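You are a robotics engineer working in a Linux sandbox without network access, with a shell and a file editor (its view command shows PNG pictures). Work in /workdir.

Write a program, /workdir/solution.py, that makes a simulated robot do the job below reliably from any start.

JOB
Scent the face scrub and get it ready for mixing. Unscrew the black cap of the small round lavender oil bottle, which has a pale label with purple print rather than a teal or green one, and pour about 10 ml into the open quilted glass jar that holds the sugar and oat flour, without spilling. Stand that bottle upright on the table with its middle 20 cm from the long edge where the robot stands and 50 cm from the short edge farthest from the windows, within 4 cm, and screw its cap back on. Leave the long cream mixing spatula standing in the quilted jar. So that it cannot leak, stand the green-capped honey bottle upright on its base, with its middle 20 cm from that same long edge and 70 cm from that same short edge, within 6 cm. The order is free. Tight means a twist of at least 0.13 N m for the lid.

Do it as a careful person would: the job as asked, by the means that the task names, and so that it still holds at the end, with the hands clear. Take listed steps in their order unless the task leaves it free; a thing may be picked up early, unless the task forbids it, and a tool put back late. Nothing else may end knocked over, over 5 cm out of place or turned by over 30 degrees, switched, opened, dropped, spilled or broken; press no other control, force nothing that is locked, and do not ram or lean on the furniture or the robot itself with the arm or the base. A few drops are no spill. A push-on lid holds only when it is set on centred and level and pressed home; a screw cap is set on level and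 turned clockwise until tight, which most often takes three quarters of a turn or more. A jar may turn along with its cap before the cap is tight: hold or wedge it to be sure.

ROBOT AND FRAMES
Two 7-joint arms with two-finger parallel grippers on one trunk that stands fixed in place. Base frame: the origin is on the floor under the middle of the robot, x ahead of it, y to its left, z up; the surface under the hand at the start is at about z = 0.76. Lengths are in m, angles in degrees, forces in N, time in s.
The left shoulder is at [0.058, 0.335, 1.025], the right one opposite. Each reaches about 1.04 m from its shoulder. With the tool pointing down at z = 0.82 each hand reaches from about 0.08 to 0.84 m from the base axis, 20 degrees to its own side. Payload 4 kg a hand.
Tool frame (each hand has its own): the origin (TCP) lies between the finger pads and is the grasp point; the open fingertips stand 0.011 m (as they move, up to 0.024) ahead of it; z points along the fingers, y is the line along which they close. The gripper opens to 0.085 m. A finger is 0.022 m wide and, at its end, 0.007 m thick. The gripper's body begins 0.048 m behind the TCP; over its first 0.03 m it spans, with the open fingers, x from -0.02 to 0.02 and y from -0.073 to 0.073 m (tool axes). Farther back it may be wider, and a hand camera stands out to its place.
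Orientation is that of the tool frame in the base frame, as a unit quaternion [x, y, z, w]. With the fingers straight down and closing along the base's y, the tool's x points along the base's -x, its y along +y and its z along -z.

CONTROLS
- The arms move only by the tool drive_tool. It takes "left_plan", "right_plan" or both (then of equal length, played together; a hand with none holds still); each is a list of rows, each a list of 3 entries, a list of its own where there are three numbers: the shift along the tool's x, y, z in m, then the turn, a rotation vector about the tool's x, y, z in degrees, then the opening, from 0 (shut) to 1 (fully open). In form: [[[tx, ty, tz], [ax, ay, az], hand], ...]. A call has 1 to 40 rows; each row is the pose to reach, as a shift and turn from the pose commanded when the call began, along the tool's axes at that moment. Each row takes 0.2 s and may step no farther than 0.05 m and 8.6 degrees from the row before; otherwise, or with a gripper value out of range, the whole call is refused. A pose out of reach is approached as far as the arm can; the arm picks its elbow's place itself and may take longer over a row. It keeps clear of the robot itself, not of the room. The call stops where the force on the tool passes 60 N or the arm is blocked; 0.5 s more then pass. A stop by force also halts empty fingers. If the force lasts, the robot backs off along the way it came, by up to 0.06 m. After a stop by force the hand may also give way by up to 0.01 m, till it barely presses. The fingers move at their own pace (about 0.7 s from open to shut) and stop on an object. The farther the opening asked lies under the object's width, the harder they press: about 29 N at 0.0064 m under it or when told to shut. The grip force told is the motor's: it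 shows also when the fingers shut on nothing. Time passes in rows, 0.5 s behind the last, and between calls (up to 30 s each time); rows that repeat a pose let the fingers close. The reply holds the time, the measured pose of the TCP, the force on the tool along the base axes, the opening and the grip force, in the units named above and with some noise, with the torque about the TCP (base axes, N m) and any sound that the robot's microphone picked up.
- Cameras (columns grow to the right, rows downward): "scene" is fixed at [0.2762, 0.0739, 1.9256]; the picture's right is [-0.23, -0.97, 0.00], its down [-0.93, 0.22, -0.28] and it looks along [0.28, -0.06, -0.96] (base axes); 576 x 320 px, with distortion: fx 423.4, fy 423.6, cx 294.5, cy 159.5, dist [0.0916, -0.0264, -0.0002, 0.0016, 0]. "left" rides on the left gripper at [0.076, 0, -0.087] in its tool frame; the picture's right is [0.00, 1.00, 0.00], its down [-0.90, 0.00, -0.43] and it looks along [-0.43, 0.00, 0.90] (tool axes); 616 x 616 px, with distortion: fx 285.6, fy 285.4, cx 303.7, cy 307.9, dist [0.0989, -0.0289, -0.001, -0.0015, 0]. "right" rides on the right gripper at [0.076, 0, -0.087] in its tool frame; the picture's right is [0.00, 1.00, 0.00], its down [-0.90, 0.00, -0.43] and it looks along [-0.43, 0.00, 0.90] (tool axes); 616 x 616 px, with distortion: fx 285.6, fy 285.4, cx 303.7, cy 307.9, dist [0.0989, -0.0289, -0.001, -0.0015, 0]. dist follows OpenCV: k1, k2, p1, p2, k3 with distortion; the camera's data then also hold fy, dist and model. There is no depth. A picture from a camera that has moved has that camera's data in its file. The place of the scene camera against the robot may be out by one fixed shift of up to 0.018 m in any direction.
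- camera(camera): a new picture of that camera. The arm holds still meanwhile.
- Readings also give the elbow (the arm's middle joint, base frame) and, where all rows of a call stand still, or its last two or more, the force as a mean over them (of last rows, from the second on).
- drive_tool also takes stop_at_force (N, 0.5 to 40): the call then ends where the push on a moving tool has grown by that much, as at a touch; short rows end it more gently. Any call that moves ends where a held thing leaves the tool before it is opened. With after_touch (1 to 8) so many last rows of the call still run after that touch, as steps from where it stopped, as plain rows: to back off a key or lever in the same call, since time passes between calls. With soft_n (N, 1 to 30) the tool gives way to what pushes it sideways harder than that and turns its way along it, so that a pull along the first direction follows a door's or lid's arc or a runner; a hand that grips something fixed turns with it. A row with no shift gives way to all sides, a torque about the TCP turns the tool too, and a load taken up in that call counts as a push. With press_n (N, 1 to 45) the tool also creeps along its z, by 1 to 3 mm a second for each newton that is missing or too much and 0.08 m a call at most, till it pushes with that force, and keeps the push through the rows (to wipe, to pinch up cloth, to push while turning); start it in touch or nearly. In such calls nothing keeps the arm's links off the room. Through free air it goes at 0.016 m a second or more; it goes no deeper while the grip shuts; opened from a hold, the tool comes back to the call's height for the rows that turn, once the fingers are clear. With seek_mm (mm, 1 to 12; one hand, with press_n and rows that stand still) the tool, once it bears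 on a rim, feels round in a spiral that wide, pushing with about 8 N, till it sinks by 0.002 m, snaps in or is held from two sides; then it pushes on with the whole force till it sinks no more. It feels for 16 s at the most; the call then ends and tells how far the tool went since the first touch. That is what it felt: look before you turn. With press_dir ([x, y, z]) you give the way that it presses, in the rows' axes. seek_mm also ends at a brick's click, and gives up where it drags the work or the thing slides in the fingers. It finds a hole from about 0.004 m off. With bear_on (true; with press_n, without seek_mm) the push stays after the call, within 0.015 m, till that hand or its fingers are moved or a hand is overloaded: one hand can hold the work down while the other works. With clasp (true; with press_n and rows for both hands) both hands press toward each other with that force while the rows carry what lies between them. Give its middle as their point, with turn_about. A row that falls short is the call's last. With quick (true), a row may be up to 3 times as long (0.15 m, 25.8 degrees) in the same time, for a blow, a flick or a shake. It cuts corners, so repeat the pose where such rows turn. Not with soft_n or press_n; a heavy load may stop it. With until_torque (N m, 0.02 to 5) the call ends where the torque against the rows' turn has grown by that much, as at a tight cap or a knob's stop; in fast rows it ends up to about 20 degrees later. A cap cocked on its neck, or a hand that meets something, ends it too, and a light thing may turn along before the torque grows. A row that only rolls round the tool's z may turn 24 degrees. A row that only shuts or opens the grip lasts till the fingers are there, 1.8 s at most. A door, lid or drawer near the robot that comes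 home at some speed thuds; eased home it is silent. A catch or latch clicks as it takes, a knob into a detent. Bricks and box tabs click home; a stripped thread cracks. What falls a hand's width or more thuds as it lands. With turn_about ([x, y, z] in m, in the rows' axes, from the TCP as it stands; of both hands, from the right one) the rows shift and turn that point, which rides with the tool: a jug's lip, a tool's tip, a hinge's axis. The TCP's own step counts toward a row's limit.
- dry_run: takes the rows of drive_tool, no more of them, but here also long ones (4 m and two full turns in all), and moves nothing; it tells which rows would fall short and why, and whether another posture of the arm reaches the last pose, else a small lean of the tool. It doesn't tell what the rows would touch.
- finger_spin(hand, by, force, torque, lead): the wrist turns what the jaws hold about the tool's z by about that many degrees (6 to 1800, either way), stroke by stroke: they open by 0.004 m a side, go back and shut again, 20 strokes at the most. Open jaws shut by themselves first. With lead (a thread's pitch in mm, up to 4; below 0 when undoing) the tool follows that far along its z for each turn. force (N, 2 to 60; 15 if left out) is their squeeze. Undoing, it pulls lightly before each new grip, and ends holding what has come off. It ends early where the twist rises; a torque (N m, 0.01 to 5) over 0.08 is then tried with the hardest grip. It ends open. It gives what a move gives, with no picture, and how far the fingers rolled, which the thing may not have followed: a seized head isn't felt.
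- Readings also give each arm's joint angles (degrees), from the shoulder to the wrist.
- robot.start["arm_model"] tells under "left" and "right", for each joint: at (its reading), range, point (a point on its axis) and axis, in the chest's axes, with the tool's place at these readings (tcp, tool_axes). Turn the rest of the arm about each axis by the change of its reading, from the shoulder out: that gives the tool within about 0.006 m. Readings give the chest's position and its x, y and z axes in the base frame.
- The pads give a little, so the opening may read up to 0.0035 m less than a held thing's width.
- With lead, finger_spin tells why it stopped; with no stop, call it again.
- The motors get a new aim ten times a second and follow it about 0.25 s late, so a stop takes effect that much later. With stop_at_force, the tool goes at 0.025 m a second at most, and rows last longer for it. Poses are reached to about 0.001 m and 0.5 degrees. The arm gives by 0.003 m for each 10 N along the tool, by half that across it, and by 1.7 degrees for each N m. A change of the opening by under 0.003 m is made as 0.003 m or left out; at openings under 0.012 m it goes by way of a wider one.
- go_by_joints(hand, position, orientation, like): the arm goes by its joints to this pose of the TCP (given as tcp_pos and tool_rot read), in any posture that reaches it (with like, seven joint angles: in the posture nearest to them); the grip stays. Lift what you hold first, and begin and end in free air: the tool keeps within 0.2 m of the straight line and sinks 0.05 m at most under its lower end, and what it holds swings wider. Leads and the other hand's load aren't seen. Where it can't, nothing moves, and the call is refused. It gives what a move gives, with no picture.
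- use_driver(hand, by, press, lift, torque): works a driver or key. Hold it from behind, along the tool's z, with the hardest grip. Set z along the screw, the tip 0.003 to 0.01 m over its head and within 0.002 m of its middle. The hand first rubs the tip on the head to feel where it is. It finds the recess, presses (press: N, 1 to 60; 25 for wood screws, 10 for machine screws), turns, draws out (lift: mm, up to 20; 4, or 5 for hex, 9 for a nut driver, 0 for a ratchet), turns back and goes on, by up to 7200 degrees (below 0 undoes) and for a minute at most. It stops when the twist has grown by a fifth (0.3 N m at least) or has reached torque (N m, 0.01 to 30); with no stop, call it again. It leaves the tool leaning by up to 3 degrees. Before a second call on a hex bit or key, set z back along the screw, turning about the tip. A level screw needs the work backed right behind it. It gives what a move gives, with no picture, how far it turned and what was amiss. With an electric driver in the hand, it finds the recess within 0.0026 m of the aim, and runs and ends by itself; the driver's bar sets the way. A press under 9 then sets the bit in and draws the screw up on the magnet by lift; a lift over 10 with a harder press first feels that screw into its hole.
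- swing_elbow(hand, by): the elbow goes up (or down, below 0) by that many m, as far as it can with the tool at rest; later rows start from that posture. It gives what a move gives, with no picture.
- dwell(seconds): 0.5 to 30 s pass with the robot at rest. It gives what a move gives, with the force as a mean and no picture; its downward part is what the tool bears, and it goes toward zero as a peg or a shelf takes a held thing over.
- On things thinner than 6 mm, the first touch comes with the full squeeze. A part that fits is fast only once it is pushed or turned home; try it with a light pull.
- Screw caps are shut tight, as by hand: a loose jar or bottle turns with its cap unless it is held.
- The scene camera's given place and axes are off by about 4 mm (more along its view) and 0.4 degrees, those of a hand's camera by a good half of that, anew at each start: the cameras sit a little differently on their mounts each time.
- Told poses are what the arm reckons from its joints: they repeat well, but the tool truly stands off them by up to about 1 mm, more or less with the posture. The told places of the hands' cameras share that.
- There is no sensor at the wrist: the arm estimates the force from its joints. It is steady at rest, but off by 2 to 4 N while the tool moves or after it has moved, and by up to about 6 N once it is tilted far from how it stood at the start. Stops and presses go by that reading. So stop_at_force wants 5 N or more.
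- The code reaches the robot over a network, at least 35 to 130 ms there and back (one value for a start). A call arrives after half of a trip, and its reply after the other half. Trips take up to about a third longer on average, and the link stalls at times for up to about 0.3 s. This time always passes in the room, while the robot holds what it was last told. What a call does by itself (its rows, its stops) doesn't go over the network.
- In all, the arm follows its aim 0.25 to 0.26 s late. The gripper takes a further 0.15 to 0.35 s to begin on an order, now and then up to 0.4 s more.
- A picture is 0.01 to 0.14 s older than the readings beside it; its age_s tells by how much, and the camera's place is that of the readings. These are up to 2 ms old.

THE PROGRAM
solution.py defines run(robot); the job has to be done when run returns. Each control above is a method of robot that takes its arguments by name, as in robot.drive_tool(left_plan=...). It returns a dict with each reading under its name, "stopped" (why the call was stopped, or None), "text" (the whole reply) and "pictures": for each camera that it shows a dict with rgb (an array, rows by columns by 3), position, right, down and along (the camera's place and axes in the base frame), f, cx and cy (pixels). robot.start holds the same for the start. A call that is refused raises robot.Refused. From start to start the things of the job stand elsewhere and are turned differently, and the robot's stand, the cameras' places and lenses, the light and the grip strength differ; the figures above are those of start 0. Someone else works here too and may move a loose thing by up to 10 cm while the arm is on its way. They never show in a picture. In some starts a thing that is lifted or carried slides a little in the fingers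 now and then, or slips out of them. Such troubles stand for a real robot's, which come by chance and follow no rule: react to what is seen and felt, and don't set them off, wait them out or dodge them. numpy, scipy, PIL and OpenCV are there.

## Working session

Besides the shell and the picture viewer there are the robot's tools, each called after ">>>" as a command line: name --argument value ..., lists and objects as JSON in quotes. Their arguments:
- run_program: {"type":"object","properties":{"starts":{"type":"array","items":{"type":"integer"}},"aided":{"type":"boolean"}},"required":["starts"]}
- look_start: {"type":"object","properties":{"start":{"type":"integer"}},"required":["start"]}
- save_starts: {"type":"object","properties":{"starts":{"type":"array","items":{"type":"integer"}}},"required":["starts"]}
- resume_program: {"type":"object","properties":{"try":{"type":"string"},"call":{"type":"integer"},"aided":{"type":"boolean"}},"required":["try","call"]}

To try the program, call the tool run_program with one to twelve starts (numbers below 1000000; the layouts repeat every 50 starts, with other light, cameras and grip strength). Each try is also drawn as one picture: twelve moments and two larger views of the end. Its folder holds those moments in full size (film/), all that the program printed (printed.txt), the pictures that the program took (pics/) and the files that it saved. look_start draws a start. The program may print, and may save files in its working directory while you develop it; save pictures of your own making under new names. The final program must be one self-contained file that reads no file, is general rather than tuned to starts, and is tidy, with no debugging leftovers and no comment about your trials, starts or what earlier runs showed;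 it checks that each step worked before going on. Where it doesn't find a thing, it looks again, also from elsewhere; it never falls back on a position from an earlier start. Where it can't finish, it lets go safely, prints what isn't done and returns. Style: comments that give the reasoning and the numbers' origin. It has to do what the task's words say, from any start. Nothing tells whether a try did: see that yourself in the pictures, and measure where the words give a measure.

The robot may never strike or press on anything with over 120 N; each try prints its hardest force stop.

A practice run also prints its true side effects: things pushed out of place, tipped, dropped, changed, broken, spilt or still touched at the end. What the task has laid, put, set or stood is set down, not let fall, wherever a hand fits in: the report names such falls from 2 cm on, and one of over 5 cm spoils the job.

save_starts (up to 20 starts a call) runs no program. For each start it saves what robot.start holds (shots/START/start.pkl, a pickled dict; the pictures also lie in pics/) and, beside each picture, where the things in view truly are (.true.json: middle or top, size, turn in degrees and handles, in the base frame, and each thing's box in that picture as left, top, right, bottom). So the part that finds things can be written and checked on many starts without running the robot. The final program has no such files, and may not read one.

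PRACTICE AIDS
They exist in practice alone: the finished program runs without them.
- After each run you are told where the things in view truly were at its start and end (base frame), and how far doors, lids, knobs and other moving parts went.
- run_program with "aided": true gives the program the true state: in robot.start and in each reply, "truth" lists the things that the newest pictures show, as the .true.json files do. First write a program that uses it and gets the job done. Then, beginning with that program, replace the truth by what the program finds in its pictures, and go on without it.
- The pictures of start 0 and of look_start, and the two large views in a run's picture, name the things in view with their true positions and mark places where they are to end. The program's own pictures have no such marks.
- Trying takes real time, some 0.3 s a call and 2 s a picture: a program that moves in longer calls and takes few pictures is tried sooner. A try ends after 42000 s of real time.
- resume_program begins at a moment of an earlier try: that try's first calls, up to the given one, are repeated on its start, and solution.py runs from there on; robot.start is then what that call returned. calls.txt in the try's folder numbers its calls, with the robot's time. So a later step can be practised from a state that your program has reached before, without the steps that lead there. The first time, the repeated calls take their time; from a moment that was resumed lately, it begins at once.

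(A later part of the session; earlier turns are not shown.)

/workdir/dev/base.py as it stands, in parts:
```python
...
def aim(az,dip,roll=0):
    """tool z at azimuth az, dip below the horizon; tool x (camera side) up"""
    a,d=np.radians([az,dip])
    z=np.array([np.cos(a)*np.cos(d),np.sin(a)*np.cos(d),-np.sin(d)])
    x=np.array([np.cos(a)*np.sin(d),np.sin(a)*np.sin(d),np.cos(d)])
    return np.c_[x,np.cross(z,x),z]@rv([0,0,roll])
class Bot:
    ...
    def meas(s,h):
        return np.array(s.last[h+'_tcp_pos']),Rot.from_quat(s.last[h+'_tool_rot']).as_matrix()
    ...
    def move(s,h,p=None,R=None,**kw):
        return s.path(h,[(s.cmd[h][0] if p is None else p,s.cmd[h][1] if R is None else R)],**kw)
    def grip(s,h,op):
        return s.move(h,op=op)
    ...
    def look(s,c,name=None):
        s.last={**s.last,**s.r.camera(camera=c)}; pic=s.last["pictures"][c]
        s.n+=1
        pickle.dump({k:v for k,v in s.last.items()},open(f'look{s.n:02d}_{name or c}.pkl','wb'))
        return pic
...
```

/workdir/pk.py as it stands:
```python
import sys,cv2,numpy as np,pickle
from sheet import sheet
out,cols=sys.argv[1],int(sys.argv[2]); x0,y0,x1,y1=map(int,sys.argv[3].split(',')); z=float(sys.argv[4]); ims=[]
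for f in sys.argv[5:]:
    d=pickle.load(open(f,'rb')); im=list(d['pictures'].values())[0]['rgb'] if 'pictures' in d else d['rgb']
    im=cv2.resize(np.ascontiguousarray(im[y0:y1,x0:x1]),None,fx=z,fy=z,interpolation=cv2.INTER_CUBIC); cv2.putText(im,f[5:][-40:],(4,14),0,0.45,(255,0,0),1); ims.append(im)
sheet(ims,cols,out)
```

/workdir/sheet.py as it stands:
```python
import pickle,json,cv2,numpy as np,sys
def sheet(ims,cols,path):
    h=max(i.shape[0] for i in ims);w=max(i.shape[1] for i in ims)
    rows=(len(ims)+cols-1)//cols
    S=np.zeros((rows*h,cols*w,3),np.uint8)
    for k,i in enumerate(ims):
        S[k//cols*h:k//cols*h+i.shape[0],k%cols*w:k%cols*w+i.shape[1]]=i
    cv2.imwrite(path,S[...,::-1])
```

View /workdir/v/a.png

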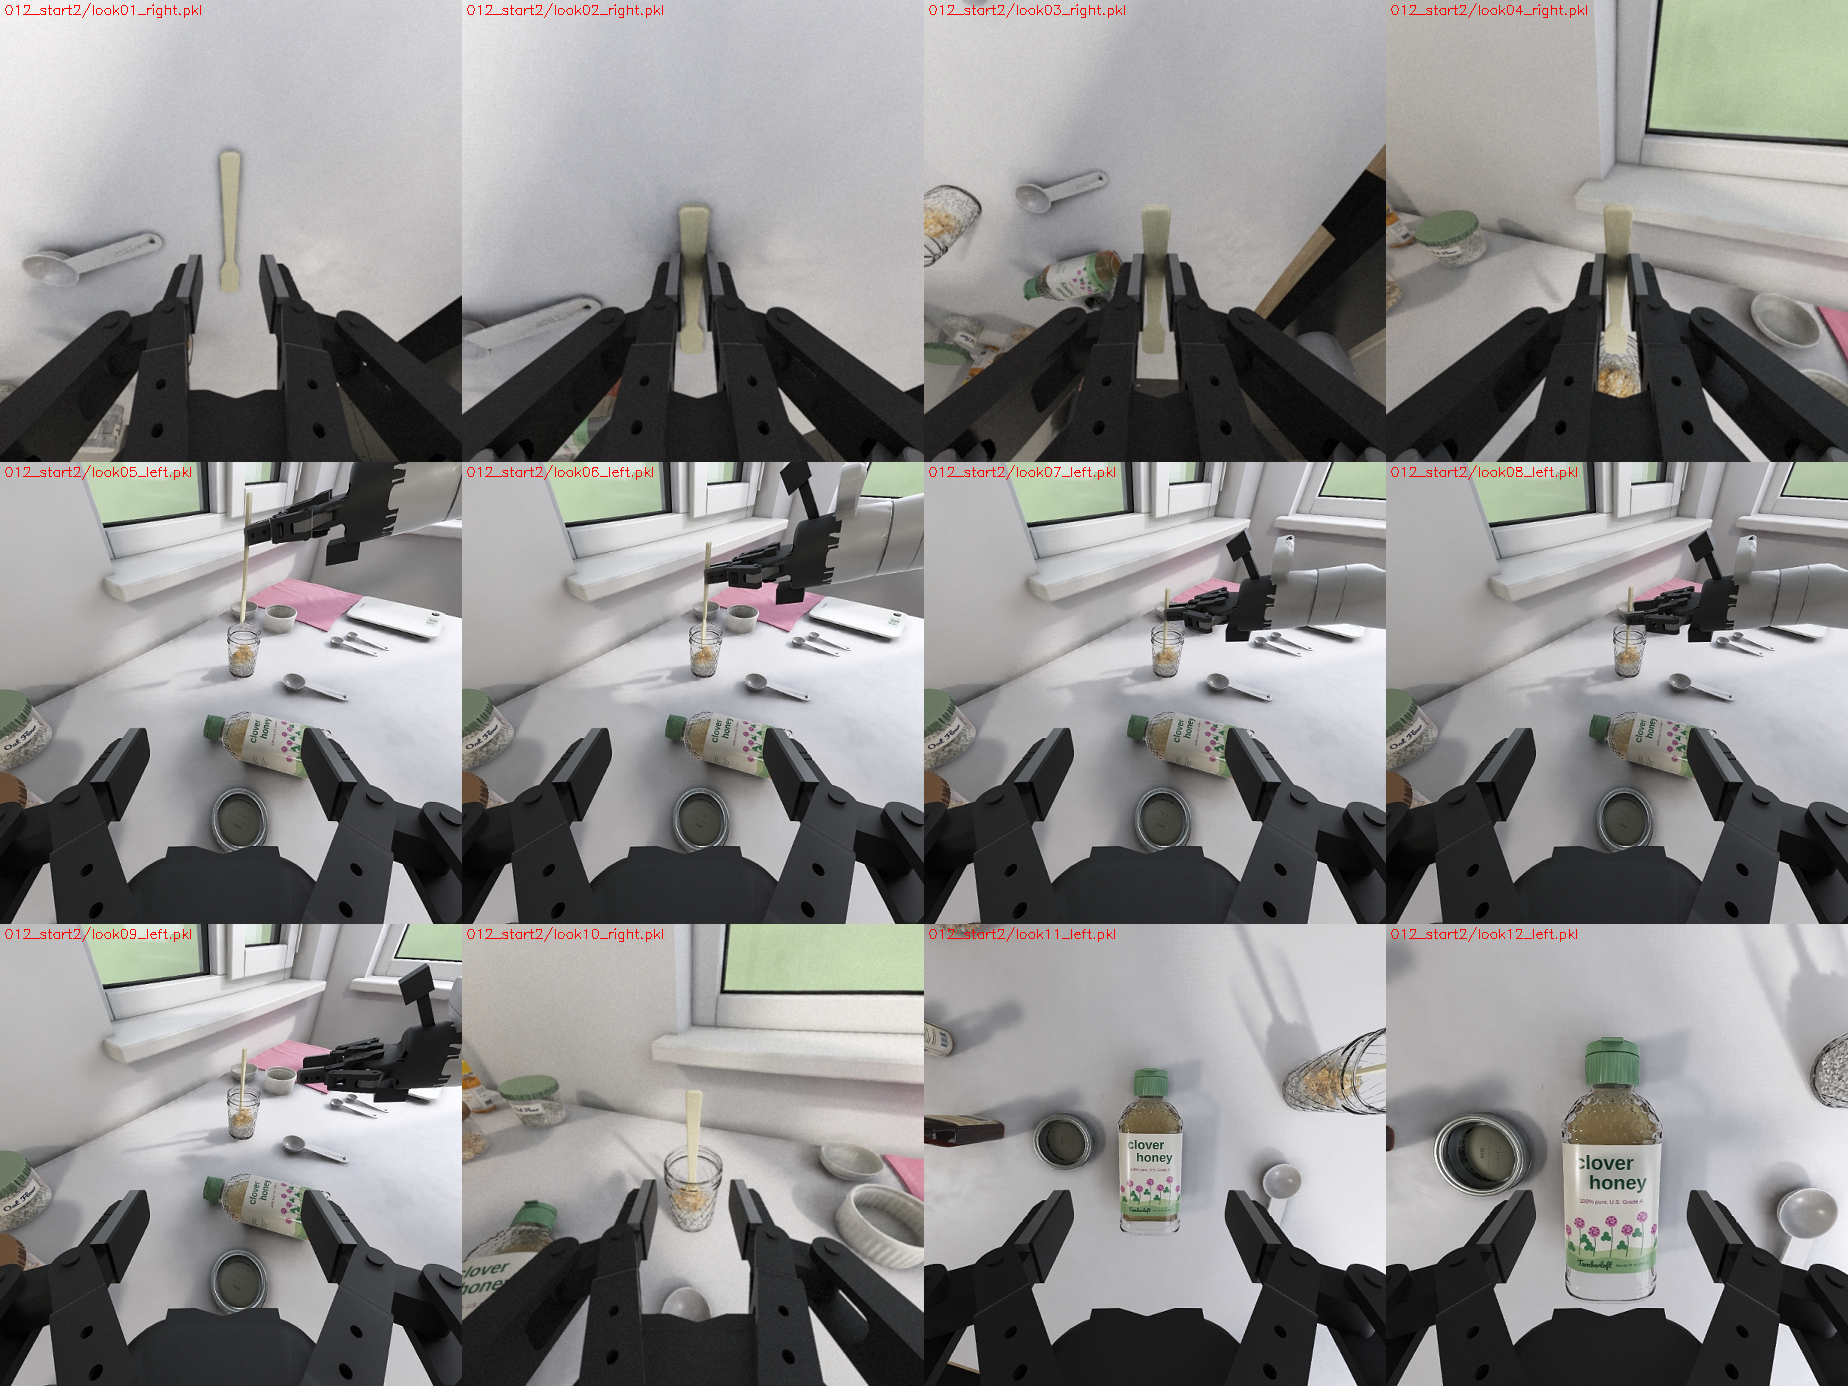

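View /workdir/v/b.png

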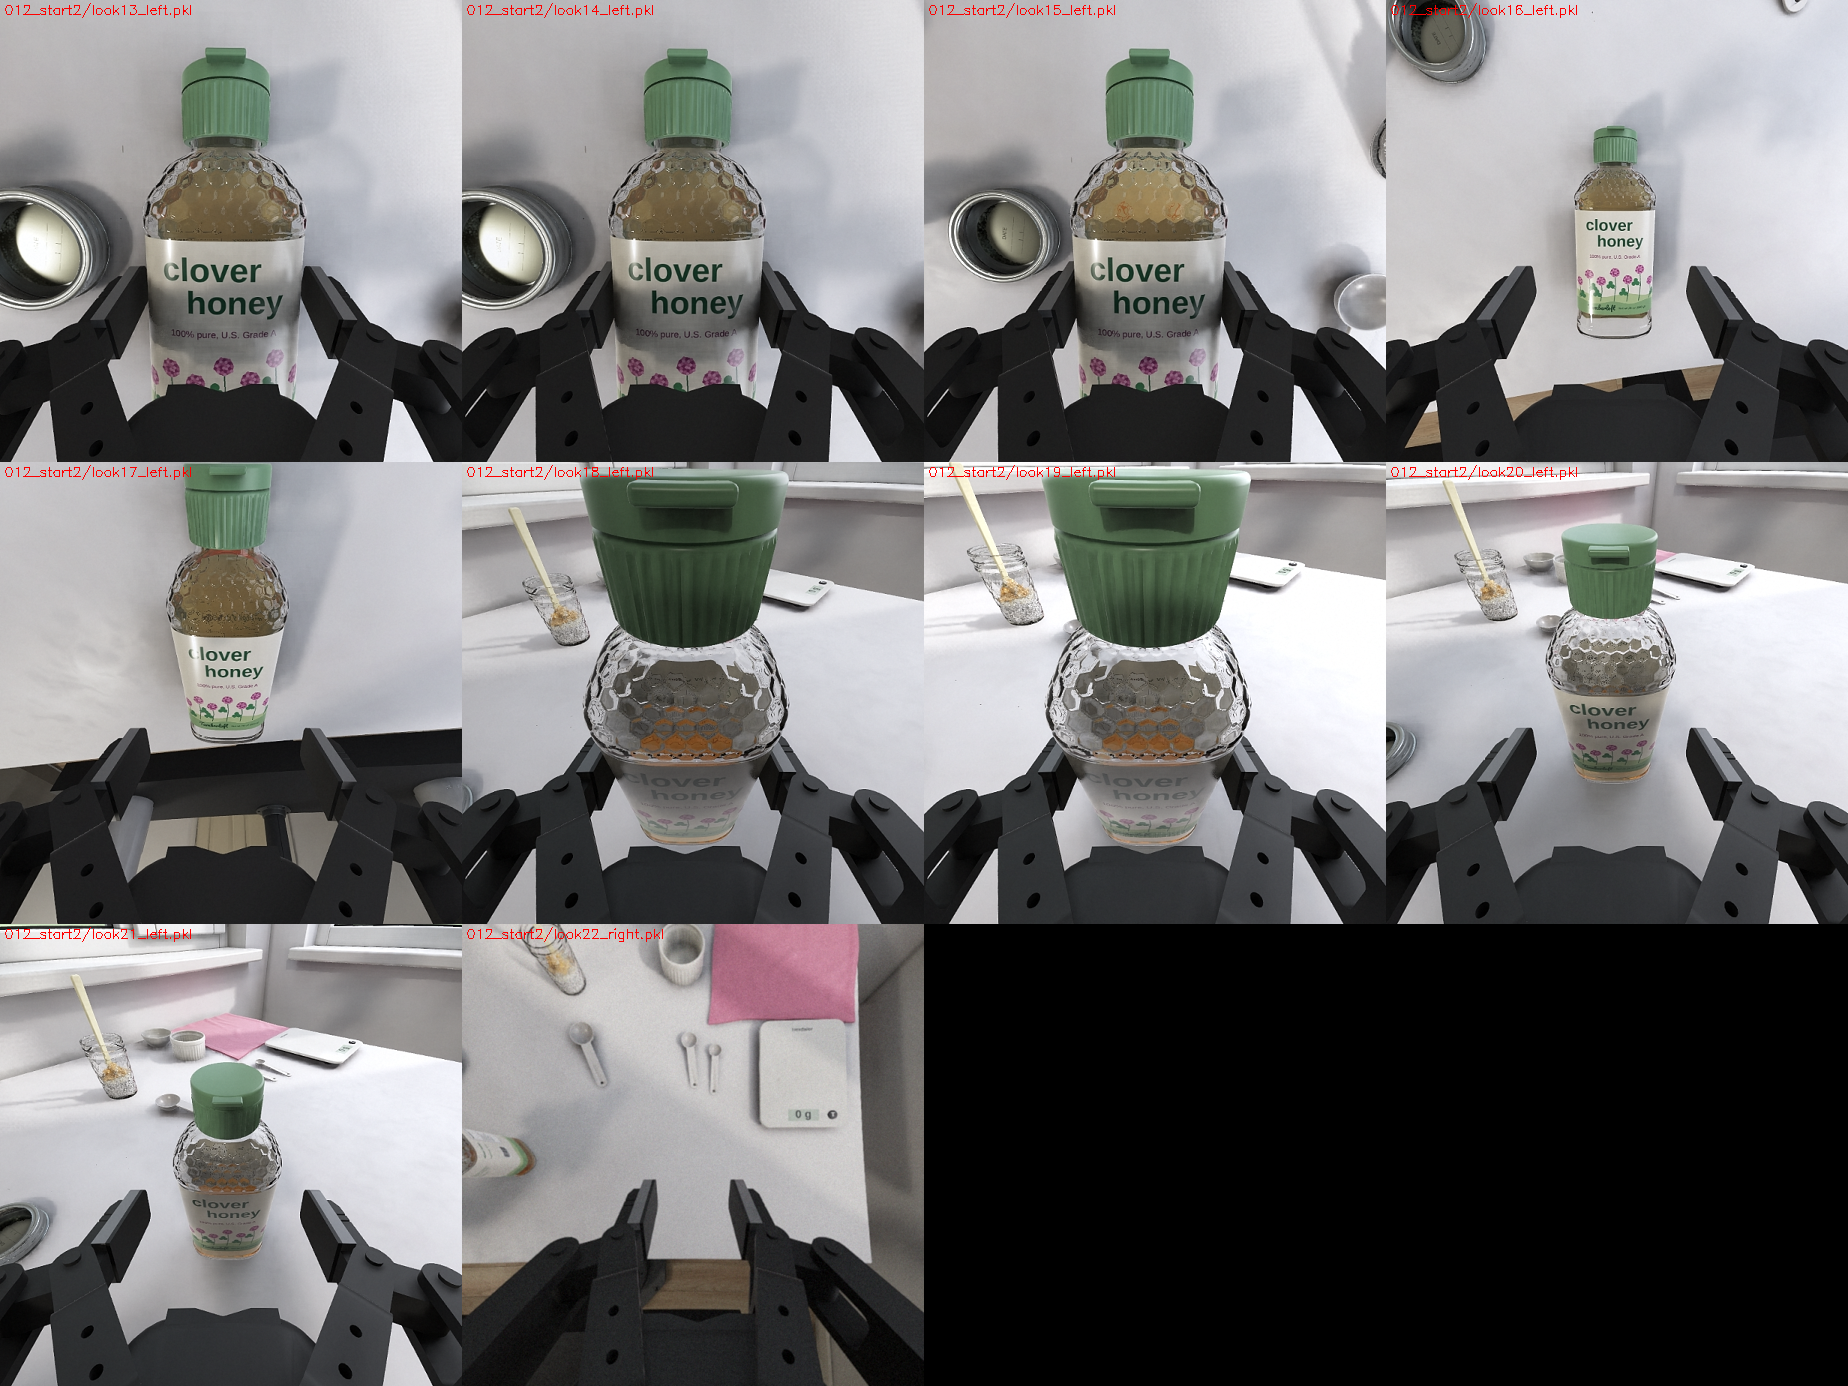

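```bash
cd /workdir; for f in e2 e5 e6 e7; do echo "== $f"; cat dev/$f.py; done; cat runs/009_start2/calls.txt | cut -c1-200 | head -40
```

```text
== e2
def tr(b,*names):
    for t in b.last.get('truth',[]):
        if any(n in t['name'] for n in names): print('   TRUTH',t)
def run(robot):
    b=Bot(robot); K={h:Chain(robot.start,h) for h in('left','right')}
    def J(h,p,R):
        q,e=K[h].ik(np.array(p),R,[0,20,0,100,0,30 if R[2,2]<-0.5 else -40,0]); print(q,e)
        b.joints(h,p,R,q)
    L=np.array(truth(robot.start,'lavender oil bottle')[0]['centre'])
    Jr=np.array(truth(robot.start,'quilted glass jar')[0]['centre'])
    b.move('right',[0.45,-0.3,1.1])
    J('left',[0.5,0.3,1.05],aim(0,80))
    J('right',[0.5,-0.1,1.0],aim(70,0))
    c=np.array([L[0],L[1],0.85])
    b.move('left',c+[0,0,0.06],aim(30,90),op=0.5); b.look('left')
    b.move('left',c,step=0.02)
    b.grip('left',0); b.look('left')
    b.move('left',c+[0,0,0.13],step=0.02)
    B=np.array([0.52,0.1,0.89])  # base of bottle
    b.move('left',B+[0,0,0.09],aim(70,90)); b.look('left')
    Rh=aim(70,0); g=B+[0,0,0.022]-Rh[:,2]*0.005
    b.move('right',g-Rh[:,2]*0.12,Rh,op=0.7); b.look('right'); tr(b,'lavender','lid')
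    b.move('right',g,step=0.02); b.look('right')
    b.grip('right',0); b.look('right'); b.look('scene'); tr(b,'lavender','lid')
    b.last=robot.finger_spin(hand='left',by=-720,force=30,lead=-3); print(b.last['text']); b.cmd['left']=b.meas('left'); b.op['left']=0
    b.look('right'); tr(b,'lavender','lid')
== e5
def run(robot):
    r=robot.dwell(seconds=0.5); robot.start.update(r)
    b=Bot(robot); b.op={'left':1,'right':0}
    b.move('right',[0.665,-0.575,0.83],aim(-180,90),op=0)
    b.move('right',[0.665,-0.575,0.803],step=0.005)
    b.move('right',[0.665,-0.575,0.8003],step=0.001); robot.dwell(seconds=2); b.look('right')
    b.move('right',[0.665,-0.575,0.7995],step=0.001); robot.dwell(seconds=2); b.look('right')
    b.move('right',[0.665,-0.575,0.9]); b.look('right')
== e6
def tr(b,*names):
    for t in b.last.get('truth',[]):
        if t['name'] in names: print('   TRUTH',t)
def run(robot):
    b=Bot(robot); K={h:Chain(robot.start,h) for h in('left','right')}
    def J(h,p,R):
        q,e=K[h].ik(np.array(p),R,[0,20,0,100,0,30 if R[2,2]<-0.5 else -40,0]); print(q,e)
        b.joints(h,p,R,q)
    L=np.array(truth(robot.start,'lavender oil bottle')[0]['centre'])
    Jr=np.array(truth(robot.start,'quilted glass jar')[0]['centre'])
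    Sc=L+[0.70-0.735,-0.56-0.315,0]
    b.move('right',[0.45,-0.3,1.1])
    J('right',[0.6,-0.25,1.0],aim(15,45))
    g=np.array([Jr[0],Jr[1],0.835])
    b.move('right',g+[-0.05,-0.013,0.08],aim(15,45),op=1)
    b.move('right',g,step=0.02); b.grip('right',0); b.move('right',g+[0,0,0.07],step=0.015)
    s=np.array([Sc[0],Sc[1],0.835+0.018])
    b.move('right',s+[0,0,0.05],aim(-15,45),step=0.02); b.move('right',s+[0,0,0.0005],step=0.006); b.grip('right',1)
    b.move('right',s+[-0.06,0.015,0.08]); b.move('right',s+[-0.13,0,0.12],aim(0,60)); b.look('right'); tr(b,'quilted glass jar')
    J('left',[0.5,0.3,1.05],aim(0,80))
    J('right',[0.5,-0.1,1.0],aim(70,0))
    c=np.array([L[0],L[1],0.85])
    b.move('left',c+[0,0,0.06],aim(30,80 if L[0]>0.75 else 90),op=0.5)
    b.move('left',c,step=0.02)
    b.grip('left',0)
    b.move('left',c+[0,0,0.08],step=0.02)
    B=np.array([0.52,0.1,0.89])  # base of bottle
    b.move('left',B+[0,0,0.09],aim(70,90))
    Rh=aim(70,0); g=B+[0,0,0.016]-Rh[:,2]*0.005
    b.move('right',g-Rh[:,2]*0.12,Rh,op=0.7)
    b.move('right',g,step=0.02)
    b.grip('right',0); b.look('right'); tr(b,'lavender oil bottle')
    b.last=robot.finger_spin(hand='left',by=-720,force=30,lead=-3); print(b.last['text']); b.cmd['left']=b.meas('left'); b.op['left']=0
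    b.move('left',b.cmd['left'][0]+[0,0,0.06],step=0.02); b.look('right')
    b.move('left',[0.55,0.3,1.08],aim(0,90))
    b.move('right',[0.62,-0.3,0.96],aim(10,0)); b.look('right')
    b.move('right',[0.62,-0.5,0.96],aim(-15,15)); b.look('right')
== e7
def read(b):
    b.move('right',[0.62,-0.45,0.98],aim(0,10),turn=6)
    b.move('right',[0.50,-0.1,0.93],aim(80,0),turn=6); b.r.dwell(seconds=1.5); b.look('right','level')
    b.move('right',[0.50,-0.1,0.93],aim(80,20),turn=6); b.r.dwell(seconds=1.5); b.look('right','lev20')
    b.move('right',[0.6,-0.43,0.96],aim(0,40),turn=6); b.look('right','scale')
    b.move('right',[0.66,-0.48,0.98],aim(AZ,15),turn=6)
def run(robot):
    b=setup(robot)
    read(b)
    for th in (74,77,80,83,86,89):
        kw=dict(over=-0.003)
        p,R,_=pourpose(50,**kw); b.move('right',p+[0,0,0.04],R,turn=6); b.move('right',p,R)
        tilt(b,50,62,20,**kw); tilt(b,62,th,10,**kw); robot.dwell(seconds=2.5); b.look('right'); tilt(b,th,50,25,**kw)
        b.move('right',p+[0,0,0.05],R)
        read(b)
1 1.9 s drive_tool
2 10.3 s go_by_joints
3 13.0 s drive_tool
4 15.3 s drive_tool
5 17.2 s drive_tool
6 18.8 s drive_tool
7 24.5 s drive_tool
8 27.0 s drive_tool
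9 28.4 s drive_tool
10 29.7 s drive_tool
11 31.1 s drive_tool
12 31.1 s camera
13 38.1 s go_by_joints
14 44.9 s go_by_joints
15 46.9 s drive_tool
16 48.1 s drive_tool
17 49.4 s drive_tool
18 50.8 s drive_tool
19 53.0 s drive_tool
20 55.1 s drive_tool
21 56.8 s drive_tool
22 58.5 s drive_tool
23 58.6 s camera
24 90.1 s finger_spin
25 91.4 s drive_tool
26 91.5 s camera
27 96.5 s drive_tool
28 99.2 s drive_tool
29 99.3 s camera
30 101.6 s drive_tool
31 101.6 s camera
```

```bash
cd /workdir; cat dev/e4.py; cut -c1-260 runs/009_start2/printed.txt | grep -v '^[a-z_ ]*:' | head -60
```

```text
def run(robot):
    b=Bot(robot); K={h:Chain(robot.start,h) for h in('left','right')}
    def J(h,p,R):
        q,e=K[h].ik(np.array(p),R,[0,20,0,100,0,30 if R[2,2]<-0.5 else -40,0]); print(q,e)
        b.joints(h,p,R,q)
    b.move('right',[0.45,-0.3,1.1])
    J('right',[0.6,-0.45,1.0],aim(0,80)); b.look('right')
    for t in b.last['truth']: print(t)
    sc=[t for t in b.last['truth'] if 'scale' in t['name']]
    c=np.array(sc[0]['centre']) if sc else np.array([0.7,-0.58,0.77])
    b.move('right',[c[0]-0.01,c[1],0.83],aim(-90,90),op=0)
    b.move('right',[c[0]-0.01,c[1],0.79],stop_at_force=6,step=0.004); b.look('right')
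    robot.dwell(seconds=2); b.look('right')
    b.move('right',[c[0]-0.01,c[1],0.9]); b.look('right')
move right t 1.9 p [ 0.4503 -0.3007  1.1002] err [ 0.0003 -0.0007  0.0002] 0.1 F [-0.8, 0.5, 0.0] T [0.09, -0.01, 0.11] w 0.0851 0.1 q [-9.8, 11.6, -17.6, 84.0, 3.4, 84.9, 172.2] None []
[-16.96412978  15.68358649 -25.36137904 118.7213207  -11.70404897
   2.56709867  21.6382573 ] 5.349545369013064e-16
joints right t 10.3 p [ 0.6001 -0.2496  1.0004] err [0.0001 0.0004 0.0004] 0.1 F [-0.1, -0.6, -1.6] T [0.13, 0.2, -0.05] w 0.0851 0.1 q [-16.3, 15.5, -24.6, 118.8, -17.3, 2.5, 27.2] None []
move right t 13.0 p [ 0.8218 -0.1125  0.9158] err [-0.0002 -0.0005  0.0008] 0.2 F [-0.1, 0.0, -1.3] T [-0.26, 0.14, 0.09] w 0.0851 0.0 q [18.8, 47.6, 4.9, 76.1, -10.9, 11.4, 7.9] None []
move right t 15.3 p [ 0.8722 -0.0996  0.8342] err [ 0.0002 -0.0006 -0.0008] 0.2 F [-0.9, -0.7, -0.2] T [0.02, 0.13, 0.04] w 0.0851 0.1 q [18.0, 60.5, 4.3, 64.3, -11.0, 10.3, 7.7] None []
move right t 17.2 p [ 0.8722 -0.0997  0.8344] err [ 0.0002 -0.0007 -0.0006] 0.2 F [-0.7, -0.6, -0.4] T [-0.02, 0.09, 0.06] w 0.0642 30.1 q [18.0, 60.5, 4.3, 64.3, -11.0, 10.3, 7.7] None []
move right t 18.8 p [ 0.8722 -0.0989  0.9048] err [ 0.0002  0.0001 -0.0002] 0.2 F [-0.7, -1.0, -4.8] T [0.07, -0.16, 0.29] w 0.0642 30.6 q [18.9, 55.0, 6.2, 62.1, -10.6, 18.2, 6.3] None []
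move right t 24.5 p [ 0.6996 -0.56    0.9022] err [-0.0004  0.     -0.0008] 0.2 F [-0.6, 0.5, -3.0] T [-0.04, 0.09, 0.15] w 0.0642 30.4 q [-28.9, 38.2, -10.1, 101.3, -3.9, -3.8, 12.6] None []
move right t 27.0 p [ 0.7    -0.5602  0.8534] err [ 0.     -0.0002 -0.0001] 0.2 F [-0.5, 0.3, -2.7] T [-0.01, 0.05, 0.04] w 0.0642 30.7 q [-29.1, 43.7, -10.5, 102.8, -3.0, -10.7, 12.7] None []
move right t 28.4 p [ 0.7    -0.5602  0.8536] err [ 0.     -0.0002  0.0001] 0.2 F [-0.3, 0.1, -1.2] T [-0.02, -0.01, 0.08] w 0.0847 0.0 q [-29.1, 43.7, -10.5, 102.8, -3.0, -10.6, 12.7] None []
move right t 29.7 p [ 0.6395 -0.5449  0.9329] err [-0.0005  0.0001 -0.0001] 0.1 F [-0.7, -0.2, -0.4] T [0.0, 0.01, 0.22] w 0.0847 0.1 q [-33.3, 29.5, -13.6, 111.7, -2.4, -5.2, 11.7] None []
move right t 31.1 p [ 0.5697 -0.5601  0.9729] err [-0.0003 -0.0001 -0.0001] 0.2 F [-0.7, -0.1, -1.0] T [-0.04, -0.04, 0.21] w 0.0847 0.0 q [-56.5, 26.4, -33.5, 100.0, 0.3, 30.7, 29.2] None []
   TRUTH {'name': 'quilted glass jar', 'centre': [0.7, -0.56, 0.829], 'size': [0.066, 0.066, 0.101], 'yaw': 52.0, 'tilt': 0, 'foot_top_z': [0.778, 0.879]}
[ 4.94078387 11.47766951  0.86622068 93.72025285  0.59238811 64.83395517
 -4.31276184] 2.3182809507561026e-16
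joints left t 38.1 p [0.5004 0.3001 1.0497] err [ 0.0004  0.0001 -0.0003] 0.1 F [1.2, 1.6, -0.3] T [-0.3, -0.02, -0.06] w 0.0851 0.1 q [2.3, 11.8, -2.3, 93.4, 1.3, 65.1, -5.0] None []
[-10.20649937  46.84827097   0.39569081 127.1613384   80.50096952
 -89.3036509   -5.96093589] 4.416009722365954e-16
joints right t 44.9 p [ 0.5    -0.0997  0.9996] err [ 0.      0.0003 -0.0004] 0.1 F [0.2, -2.8, -1.5] T [0.04, 0.23, 0.08] w 0.0847 0.0 q [-12.2, 47.1, -2.4, 127.1, 80.7, -87.5, -5.2] None []
move left t 46.9 p [0.7346 0.3152 0.9099] err [-0.0004  0.0002 -0.0001] 0.4 F [0.5, 0.8, 0.0] T [-0.25, 0.06, -0.17] w 0.0426 0.0 q [3.0, 59.5, 7.3, 33.9, -6.5, 87.2, -29.0] None []
move left t 48.1 p [0.7352 0.3147 0.8499] err [ 0.0002 -0.0003 -0.0001] 0.2 F [0.0, 0.8, 0.0] T [-0.07, -0.09, 0.09] w 0.0426 0.0 q [3.3, 61.2, 7.1, 41.3, -6.5, 77.9, -28.4] None []
move left t 49.4 p [0.735  0.3147 0.8495] err [ 0.     -0.0003 -0.0005] 0.2 F [0.4, 1.5, -0.8] T [-0.24, -0.01, 0.09] w 0.0236 30.9 q [3.3, 61.2, 7.1, 41.4, -6.5, 77.8, -28.4] None []
move left t 50.8 p [0.7351 0.3153 0.9298] err [ 0.0001  0.0003 -0.0002] 0.4 F [1.2, -0.1, -0.8] T [0.14, 0.18, -0.03] w 0.0236 30.5 q [2.8, 59.2, 7.3, 30.9, -6.4, 90.3, -29.1] None []
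move left t 53.0 p [0.5195 0.0998 0.9804] err [-0.0005 -0.0002  0.0004] 0.1 F [1.6, 0.9, 1.8] T [-0.14, 0.21, -0.09] w 0.0236 30.5 q [35.8, 30.8, 15.6, 77.8, -8.2, 72.4, -89.9] None []
move right t 55.1 p [ 0.4777 -0.018   0.9066] err [ 0.0005 -0.0005  0.0006] 0.1 F [-0.6, -1.8, -1.7] T [0.1, 0.09, 0.03] w 0.06 0.1 q [-2.0, 63.9, -7.3, 128.1, 67.8, -88.5, 13.6] None []
move right t 56.8 p [0.5182 0.0951 0.9059] err [-0.0001 -0.0002 -0.0001] 0.1 F [0.8, -2.3, -2.1] T [0.07, 0.19, 0.13] w 0.06 0.1 q [9.9, 64.2, -14.7, 116.4, 52.9, -79.5, 7.9] None []
move right t 58.5 p [0.5182 0.095  0.9061] err [-0.0001 -0.0003  0.0001] 0.1 F [0.5, -2.2, -1.7] T [-0.01, 0.21, 0.23] w 0.0312 30.5 q [9.8, 64.1, -14.7, 116.4, 52.9, -79.5, 7.8] None []
   TRUTH {'name': 'lavender oil bottle', 'centre': [0.52, 0.101, 0.93], 'size': [0.032, 0.032, 0.08], 'yaw': -40.0, 'tilt': 0, 'foot_top_z': [0.89, 0.97]}
move left t 91.4 p [0.5223 0.1006 1.0486] err [0.     0.0002 0.0005] 0.0 F [-0.1, 1.4, -0.3] T [-0.17, -0.18, 0.06] w 0.0232 30.8 q [55.4, 35.1, 55.7, 69.3, -28.1, 88.6, -175.0] None []
move left t 96.5 p [0.5501 0.2999 1.0801] err [ 0.0001 -0.0001  0.0001] 0.3 F [0.1, 0.6, 2.4] T [-0.07, -0.12, -0.19] w 0.0232 30.9 q [15.1, 25.2, 20.0, 68.7, -8.6, 87.5, 3.5] None []
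move right t 99.2 p [ 0.6201 -0.3006  0.9615] err [ 0.0001 -0.0006  0.0015] 0.3 F [-0.3, -0.6, -2.2] T [-0.13, 0.02, 0.06] w 0.0308 31.0 q [-16.0, 57.5, -13.4, 140.7, 18.9, -103.3, 16.4] None []
move right t 101.6 p [ 0.621  -0.4989  0.9611] err [0.001  0.0011 0.0011] 0.3 F [-1.4, -0.6, -1.4] T [-0.28, 0.12, 0.14] w 0.0304 31.1 q [-26.5, 39.5, -10.3, 136.7, 1.8, -70.8, 6.5] None []
```

```bash
cd /workdir; cat > dev/e9.py <<'E'
def tr(b,*names):
    for t in b.last.get('truth',[]):
        if t['name'] in names: print('   TRUTH',t)
def run(robot):
    r=robot.dwell(seconds=0.5); robot.start.update(r)
    b=Bot(robot); b.op={'left':0,'right':0}
    b.look('right'); b.look('left'); tr(b,'lavender oil bottle','lid')
    p=b.cmd['left'][0]*1; p[:2]=[0.52,0.1005]
    b.move('left',p,aim(70,90)); b.look('right'); b.look('left')
    p[2]=1.005; b.move('left',p,step=0.01); b.look('right'); b.look('left'); tr(b,'lavender oil bottle','lid')
    p[2]=0.975; b.move('left',p,step=0.0015,stop_at_force=6); b.look('right'); tr(b,'lavender oil bottle','lid')
    b.last=robot.finger_spin(hand='left',by=720,force=30,lead=3,torque=0.2); print(b.last['text']); b.cmd['left']=b.meas('left'); b.op['left']=b.last['left_gripper_width']/0.085
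    b.look('right'); b.look('left'); tr(b,'lavender oil bottle','lid')
    b.grip('left',0); b.grip('right',0.7)
    b.move('right',b.cmd['right'][0]-b.cmd['right'][1][:,2]*0.1); b.look('right')
    b.move('left',[0.5,0.2,0.88]); b.move('left',[0.5,0.2,0.84],step=0.0015,stop_at_force=6); b.grip('left',0.5); b.move('left',[0.5,0.2,0.95]); b.look('left'); tr(b,'lavender oil bottle','lid')
E
cat dev/base.py dev/kin.py dev/e9.py > solution.py
```

```text
(no output)
```

>>> resume_program --try "009_start2" --call 26 --aided true

```text
start 2: the program ran to its end; ended at 157 s after 23 calls; force stops 0; side effects: vanilla tipped; scrub jar was pushed out of place; vanilla was pushed out of place; picture: runs/013_start2/film.png
truly, at the start (base frame, m): lavender oil bottle middle [0.735, 0.315, 0.8], turned -80.0 degrees; quilted glass jar middle [0.872, -0.099, 0.811], turned 82.0 degrees; mixing spatula middle [0.585, -0.169, 0.762], turned 95.0 degrees; honey bottle middle [0.716, 0.041, 0.788], turned -66.0 degrees; large measuring spoon middle [0.715, -0.142, 0.769], turned 20.0 degrees; lid middle [0.615, 0.625, 0.834], turned -70.0 degrees
truly, at the end (base frame, m): lavender oil bottle middle [0.499, 0.2, 0.8], turned -38.0 degrees; quilted glass jar middle [0.7, -0.56, 0.829], turned 52.0 degrees; mixing spatula middle [0.585, -0.169, 0.762], turned 95.0 degrees; honey bottle middle [0.716, 0.041, 0.788], turned -66.0 degrees; lid middle [0.499, 0.2, 0.835], turned -54.0 degrees; vanilla cap middle [0.55, 0.221, 0.773], turned -78.0 degrees; vanilla extract bottle middle [0.596, 0.231, 0.773], turned -78.0 degrees; metal screw band middle [0.685, 0.148, 0.768], turned -60.0 degrees; flat metal lid middle [0.685, 0.148, 0.761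], turned -76.0 degrees; lid middle [0.7, 0.385, 0.834], turned -105.0 degrees; large measuring spoon middle [0.715, -0.142, 0.769], turned 20.0 degrees; tea tree oil bottle middle [0.7, 0.385, 0.8], turned -105.0 degrees; honey cap middle [0.793, 0.075, 0.788], turned -66.0 degrees; honey flip lid middle [0.805, 0.08, 0.789], turned to 0.0 degrees (shut 0.0, open 165.0); gift jar lid middle [0.655, 0.5, 0.811], turned -90.0 degrees; small gift jar middle [0.655, 0.5, 0.788], turned -90.0 degrees
truly, parts that move: honey flip lid turns from 0 (shut) to 165 (open) degrees: 0 at the start, 0 to 0 on the way, 0 at the end
4.1, -14.8, 116.3, 53.0, -79.0, 7.5] None []
move right t 148.7 p [4.854e-01 8.000e-04 9.051e-01] err [ 0.0007 -0.0003 -0.0019] 0.3 F [0.5, -0.8, -1.9] T [0.06, 0.1, 0.04] w 0.0597 0.1 q [0.0, 63.8, -9.1, 126.5, 64.7, -86.6, 12.3] None []
move left t 150.3 p [0.499  0.2004 0.8793] err [-0.001   0.0004 -0.0007] 0.2 F [1.4, -0.5, -0.8] T [0.0, 0.15, 0.07] w 0.0236 31.0 q [11.1, 30.8, -8.3, 98.6, 6.2, 50.7, 45.7] None []
move left t 154.3 p [0.4995 0.1999 0.8585] err [-0.0005 -0.0001  0.0185] 0.0 F [2.1, 0.9, 0.6] T [-0.25, 0.11, 0.29] w 0.0236 30.5 q [11.3, 32.8, -8.0, 99.9, 6.7, 47.5, 45.2] stopped in row 17 (left hand): the force on the tool changed by as much as was asked; the commanded pose now lies on the row's line, as far along as the tool got []
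clock: 154.3
left_tcp_pos: [0.4995, 0.1999, 0.8585]
left_tool_rot: [0.83, -0.558, 0.0, -0.005]
left_ft_force: [2.1, 0.9, 0.6]
left_wrist_torque: [-0.25, 0.11, 0.29]
left_gripper_width: 0.0236
left_grasp_force: 30.5
left_joint angles: [11.3, 32.8, -8.0, 99.9, 6.7, 47.5, 45.2]
left_elbow: [0.284, 0.291, 1.3791]
right_tcp_pos: [0.4846, 0.0011, 0.9057]
right_tool_rot: [0.58, 0.405, 0.578, -0.406]
right_ft_force: [0.9, -0.9, -1.6]
right_wrist_torque: [0.05, 0.09, 0.09]
right_gripper_width: 0.0597
right_grasp_force: 0.1
right_joint angles: [-0.1, 63.8, -9.1, 126.5, 64.9, -86.6, 12.3]
right_elbow: [0.437, -0.3361, 1.212]
left joints allow a turn about the tool's z of: [180.0, -280.0]
chest position: [0.0001, 0.0001, 1.0249]
chest axes: [[1.0, 0.0, 0.0], [0.0, 1.0, 0.0], [0.0, 0.0, 1.0]]
stopped in row 17 (left hand): the force on the tool changed by as much as was asked; the commanded pose now lies on the row's line, as far along as the tool got
move left t 155.5 p [0.4995 0.1999 0.8585] err [0. 0. 0.] 0.0 F [2.2, 0.8, 0.4] T [-0.26, 0.1, 0.28] w 0.0426 0.0 q [11.3, 32.8, -8.0, 99.9, 6.7, 47.5, 45.2] None []
move left t 156.6 p [0.5001 0.2004 0.9506] err [0.0001 0.0004 0.0006] 0.2 F [2.0, 0.5, -0.4] T [-0.09, 0.21, -0.08] w 0.0429 0.1 q [10.2, 25.6, -9.4, 92.2, 5.2, 62.2, 46.7] None []
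   TRUTH {'name': 'lavender oil bottle', 'centre': [0.499, 0.2, 0.8], 'size': [0.032, 0.032, 0.08], 'yaw': -38.0, 'tilt': 0, 'foot_top_z': [0.76, 0.84]}
   TRUTH {'name': 'lid', 'centre': [0.499, 0.2, 0.835], 'size': [0.024, 0.024, 0.018], 'yaw': -54.0, 'tilt': 0, 'foot_top_z': [0.826, 0.844]}
   TRUTH {'name': 'lid', 'centre': [0.7, 0.385, 0.834], 'size': [0.024, 0.024, 0.018], 'yaw': -105.0, 'tilt': 0, 'foot_top_z': [0.825, 0.843]}
```

```bash
cd /workdir; cut -c1-300 runs/013_start2/printed.txt | head -90; cat runs/013_start2/calls.txt | tail -24; python pk.py v/a.png 4 0,0,616,616 0.75 runs/013_start2/look*.pkl
```

```text
   TRUTH {'name': 'lavender oil bottle', 'centre': [0.521, 0.1, 0.931], 'size': [0.032, 0.032, 0.08], 'yaw': -38.0, 'tilt': 0, 'foot_top_z': [0.891, 0.971]}
   TRUTH {'name': 'lid', 'centre': [0.521, 0.101, 1.034], 'size': [0.024, 0.024, 0.018], 'yaw': -118.0, 'tilt': 0, 'foot_top_z': [1.025, 1.043]}
   TRUTH {'name': 'lid', 'centre': [0.7, 0.385, 0.834], 'size': [0.024, 0.024, 0.018], 'yaw': -105.0, 'tilt': 0, 'foot_top_z': [0.825, 0.843]}
move left t 95.9 p [0.5204 0.1001 1.0485] err [ 0.0004 -0.0004  0.0003] 0.2 F [0.9, 0.0, 0.2] T [0.04, 0.04, 0.0] w 0.0232 31.1 q [43.4, 30.2, 30.7, 68.6, -15.1, 85.0, -85.0] None []
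move left t 97.5 p [0.5197 0.1004 1.0047] err [-0.0003 -0.0001 -0.0003] 0.4 F [-0.1, -1.9, 0.7] T [0.39, -0.24, -0.03] w 0.0232 30.1 q [44.7, 31.6, 32.0, 75.0, -16.6, 78.1, -83.4] None []
   TRUTH {'name': 'lavender oil bottle', 'centre': [0.521, 0.1, 0.931], 'size': [0.032, 0.032, 0.08], 'yaw': -38.0, 'tilt': 0, 'foot_top_z': [0.891, 0.971]}
   TRUTH {'name': 'lid', 'centre': [0.52, 0.102, 0.99], 'size': [0.024, 0.024, 0.018], 'yaw': 142.0, 'tilt': 1, 'foot_top_z': [0.981, 0.999]}
   TRUTH {'name': 'lid', 'centre': [0.7, 0.385, 0.834], 'size': [0.024, 0.024, 0.018], 'yaw': -105.0, 'tilt': 0, 'foot_top_z': [0.825, 0.843]}
move left t 100.7 p [0.5204 0.1002 0.9927] err [ 0.0004 -0.0003  0.0177] 0.5 F [1.4, 0.3, 0.5] T [-0.01, 0.1, 0.11] w 0.0232 30.6 q [44.6, 31.9, 31.7, 76.7, -17.0, 75.8, -83.0] stopped in row 12 (left hand): the force on the tool changed by as much as was asked; the commanded pose now lies on the ro
clock: 100.7
left_tcp_pos: [0.5204, 0.1002, 0.9927]
left_tool_rot: [0.818, 0.576, -0.001, 0.003]
left_ft_force: [1.4, 0.3, 0.5]
left_wrist_torque: [-0.01, 0.1, 0.11]
left_gripper_width: 0.0232
left_grasp_force: 30.6
left_joint angles: [44.6, 31.9, 31.7, 76.7, -17.0, 75.8, -83.0]
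left_elbow: [0.225, 0.176, 1.38]
right_tcp_pos: [0.519, 0.095, 0.9053]
right_tool_rot: [0.579, 0.406, 0.579, -0.406]
right_ft_force: [0.6, -2.2, -1.4]
right_wrist_torque: [-0.07, 0.3, 0.1]
right_gripper_width: 0.0308
right_grasp_force: 30.9
right_joint angles: [9.7, 64.2, -14.7, 116.2, 53.0, -79.1, 7.5]
right_elbow: [0.4328, -0.2719, 1.21]
left joints allow a turn about the tool's z of: [310.0, -120.0]
chest position: [0.0001, 0.0001, 1.0249]
chest axes: [[1.0, 0.0, 0.0], [0.0, 1.0, 0.0], [0.0, 0.0, 1.0]]
stopped in row 12 (left hand): the force on the tool changed by as much as was asked; the commanded pose now lies on the row's line, as far along as the tool got
   TRUTH {'name': 'lavender oil bottle', 'centre': [0.521, 0.1, 0.929], 'size': [0.032, 0.032, 0.08], 'yaw': -38.0, 'tilt': 0, 'foot_top_z': [0.889, 0.969]}
   TRUTH {'name': 'lid', 'centre': [0.521, 0.102, 0.978], 'size': [0.024, 0.024, 0.018], 'yaw': 142.0, 'tilt': 0, 'foot_top_z': [0.969, 0.987]}
   TRUTH {'name': 'lid', 'centre': [0.7, 0.385, 0.834], 'size': [0.024, 0.024, 0.018], 'yaw': -105.0, 'tilt': 0, 'foot_top_z': [0.825, 0.843]}
clock: 144.9
left_tcp_pos: [0.5214, 0.1001, 0.9871]
left_tool_rot: [0.83, -0.558, 0.0, -0.005]
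left_ft_force: [1.2, -0.4, 1.2]
left_mean force: [0.86, -0.14, 1.21]
left_wrist_torque: [-0.05, 0.19, 0.1]
left_gripper_width: 0.0357
left_grasp_force: 0.0
left_joint angles: [21.4, 31.0, -8.9, 76.1, 5.4, 73.2, 37.1]
left_elbow: [0.2629, 0.2561, 1.386]
right_tcp_pos: [0.519, 0.0948, 0.9047]
right_tool_rot: [0.579, 0.406, 0.579, -0.406]
right_ft_force: [0.9, -3.0, -1.5]
right_mean force: [1.1, -3.11, -1.53]
right_wrist_torque: [-0.04, 0.19, 0.36]
right_gripper_width: 0.0308
right_grasp_force: 31.1
right_joint angles: [9.7, 64.2, -14.8, 116.3, 53.0, -79.1, 7.5]
right_elbow: [0.4342, -0.2719, 1.21]
chest position: [0.0001, 0.0001, 1.0249]
chest axes: [[1.0, 0.0, 0.0], [0.0, 1.0, 0.0], [0.0, 0.0, 1.0]]
fingers rolled: 535.0
strokes: 5
stopped: the twist at the wrist rose to the torque asked for
   TRUTH {'name': 'lavender oil bottle', 'centre': [0.521, 0.1, 0.929], 'size': [0.032, 0.032, 0.08], 'yaw': -38.0, 'tilt': 0, 'foot_top_z': [0.889, 0.969]}
   TRUTH {'name': 'lid', 'centre': [0.521, 0.1, 0.963], 'size': [0.024, 0.024, 0.018], 'yaw': -54.0, 'tilt': 0, 'foot_top_z': [0.954, 0.972]}
   TRUTH {'name': 'lid', 'centre': [0.7, 0.385, 0.834], 'size': [0.024, 0.024, 0.018], 'yaw': -105.0, 'tilt': 0, 'foot_top_z': [0.825, 0.843]}
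move left t 146.2 p [0.5213 0.1    0.9872] err [-0.0001 -0.0001  0.0001] 0.0 F [1.1, -0.7, 1.4] T [-0.05, 0.27, 0.15] w 0.0236 30.8 q [21.4, 30.9, -8.9, 76.1, 5.4, 73.2, 37.1] None []
move right t 147.6 p [0.5192 0.0948 0.9048] err [ 0.0004 -0.0003 -0.0022] 0.2 F [0.7, -3.1, -1.5] T [-0.02, 0.21, 0.34] w 0.0597 0.0 q [9.7, 64.1, -14.8, 116.3, 53.0, -79.0, 7.5] None []
move right t 148.7 p [4.854e-01 8.000e-04 9.051e-01] err [ 0.0007 -0.0003 -0.0019] 0.3 F [0.5, -0.8, -1.9] T [0.06, 0.1, 0.04] w 0.0597 0.1 q [0.0, 63.8, -9.1, 126.5, 64.7, -86.6, 12.3] None []
move left t 150.3 p [0.499  0.2004 0.8793] err [-0.001   0.0004 -0.0007] 0.2 F [1.4, -0.5, -0.8] T [0.0, 0.15, 0.07] w 0.0236 31.0 q [11.1, 30.8, -8.3, 98.6, 6.2, 50.7, 45.7] None []
move left t 154.3 p [0.4995 0.1999 0.8585] err [-0.0005 -0.0001  0.0185] 0.0 F [2.1, 0.9, 0.6] T [-0.25, 0.11, 0.29] w 0.0236 30.5 q [11.3, 32.8, -8.0, 99.9, 6.7, 47.5, 45.2] stopped in row 17 (left hand): the force on the tool changed by as much as was asked; the commanded pose now lies on the row'
clock: 154.3
left_tcp_pos: [0.4995, 0.1999, 0.8585]
left_tool_rot: [0.83, -0.558, 0.0, -0.005]
left_ft_force: [2.1, 0.9, 0.6]
left_wrist_torque: [-0.25, 0.11, 0.29]
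left_gripper_width: 0.0236
left_grasp_force: 30.5
left_joint angles: [11.3, 32.8, -8.0, 99.9, 6.7, 47.5, 45.2]
left_elbow: [0.284, 0.291, 1.3791]
right_tcp_pos: [0.4846, 0.0011, 0.9057]
right_tool_rot: [0.58, 0.405, 0.578, -0.406]
right_ft_force: [0.9, -0.9, -1.6]
right_wrist_torque: [0.05, 0.09, 0.09]
right_gripper_width: 0.0597
right_grasp_force: 0.1
right_joint angles: [-0.1, 63.8, -9.1, 126.5, 64.9, -86.6, 12.3]
right_elbow: [0.437, -0.3361, 1.212]
left joints allow a turn about the tool's z of: [180.0, -280.0]
chest position: [0.0001, 0.0001, 1.0249]
chest axes: [[1.0, 0.0, 0.0], [0.0, 1.0, 0.0], [0.0, 0.0, 1.0]]
stopped in row 17 (left hand): the force on the tool changed by as much as was asked; the commanded pose now lies on the row's line, as far along as the tool got
move left t 155.5 p [0.4995 0.1999 0.8585] err [0. 0. 0.] 0.0 F [2.2, 0.8, 0.4] T [-0.26, 0.1, 0.28] w 0.0426 0.0 q [11.3, 32.8, -8.0, 99.9, 6.7, 47.5, 45.2] None []
move left t 156.6 p [0.5001 0.2004 0.9506] err [0.0001 0.0004 0.0006] 0.2 F [2.0, 0.5, -0.4] T [-0.09, 0.21, -0.08] w 0.0429 0.1 q [10.2, 25.6, -9.4, 92.2, 5.2, 62.2, 46.7] None []
   TRUTH {'name': 'lavender oil bottle', 'centre': [0.499, 0.2, 0.8], 'size': [0.032, 0.032, 0.08], 'yaw': -38.0, 'tilt': 0, 'foot_top_z': [0.76, 0.84]}
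   TRUTH {'name': 'lid', 'centre': [0.499, 0.2, 0.835], 'size': [0.024, 0.024, 0.018], 'yaw': -54.0, 'tilt': 0, 'foot_top_z': [0.826, 0.844]}
26 91.5 s camera
27 92.5 s dwell
28 92.6 s camera
29 92.7 s camera
30 95.9 s drive_tool
31 95.9 s camera
32 96.0 s camera
33 97.5 s drive_tool
34 97.6 s camera
35 97.7 s camera
36 100.7 s drive_tool
37 100.7 s camera
38 144.9 s finger_spin
39 144.9 s camera
40 145.0 s camera
41 146.2 s drive_tool
42 147.6 s drive_tool
43 148.7 s drive_tool
44 148.8 s camera
45 150.3 s drive_tool
46 154.3 s drive_tool
47 155.5 s drive_tool
48 156.6 s drive_tool
49 156.7 s camera
```

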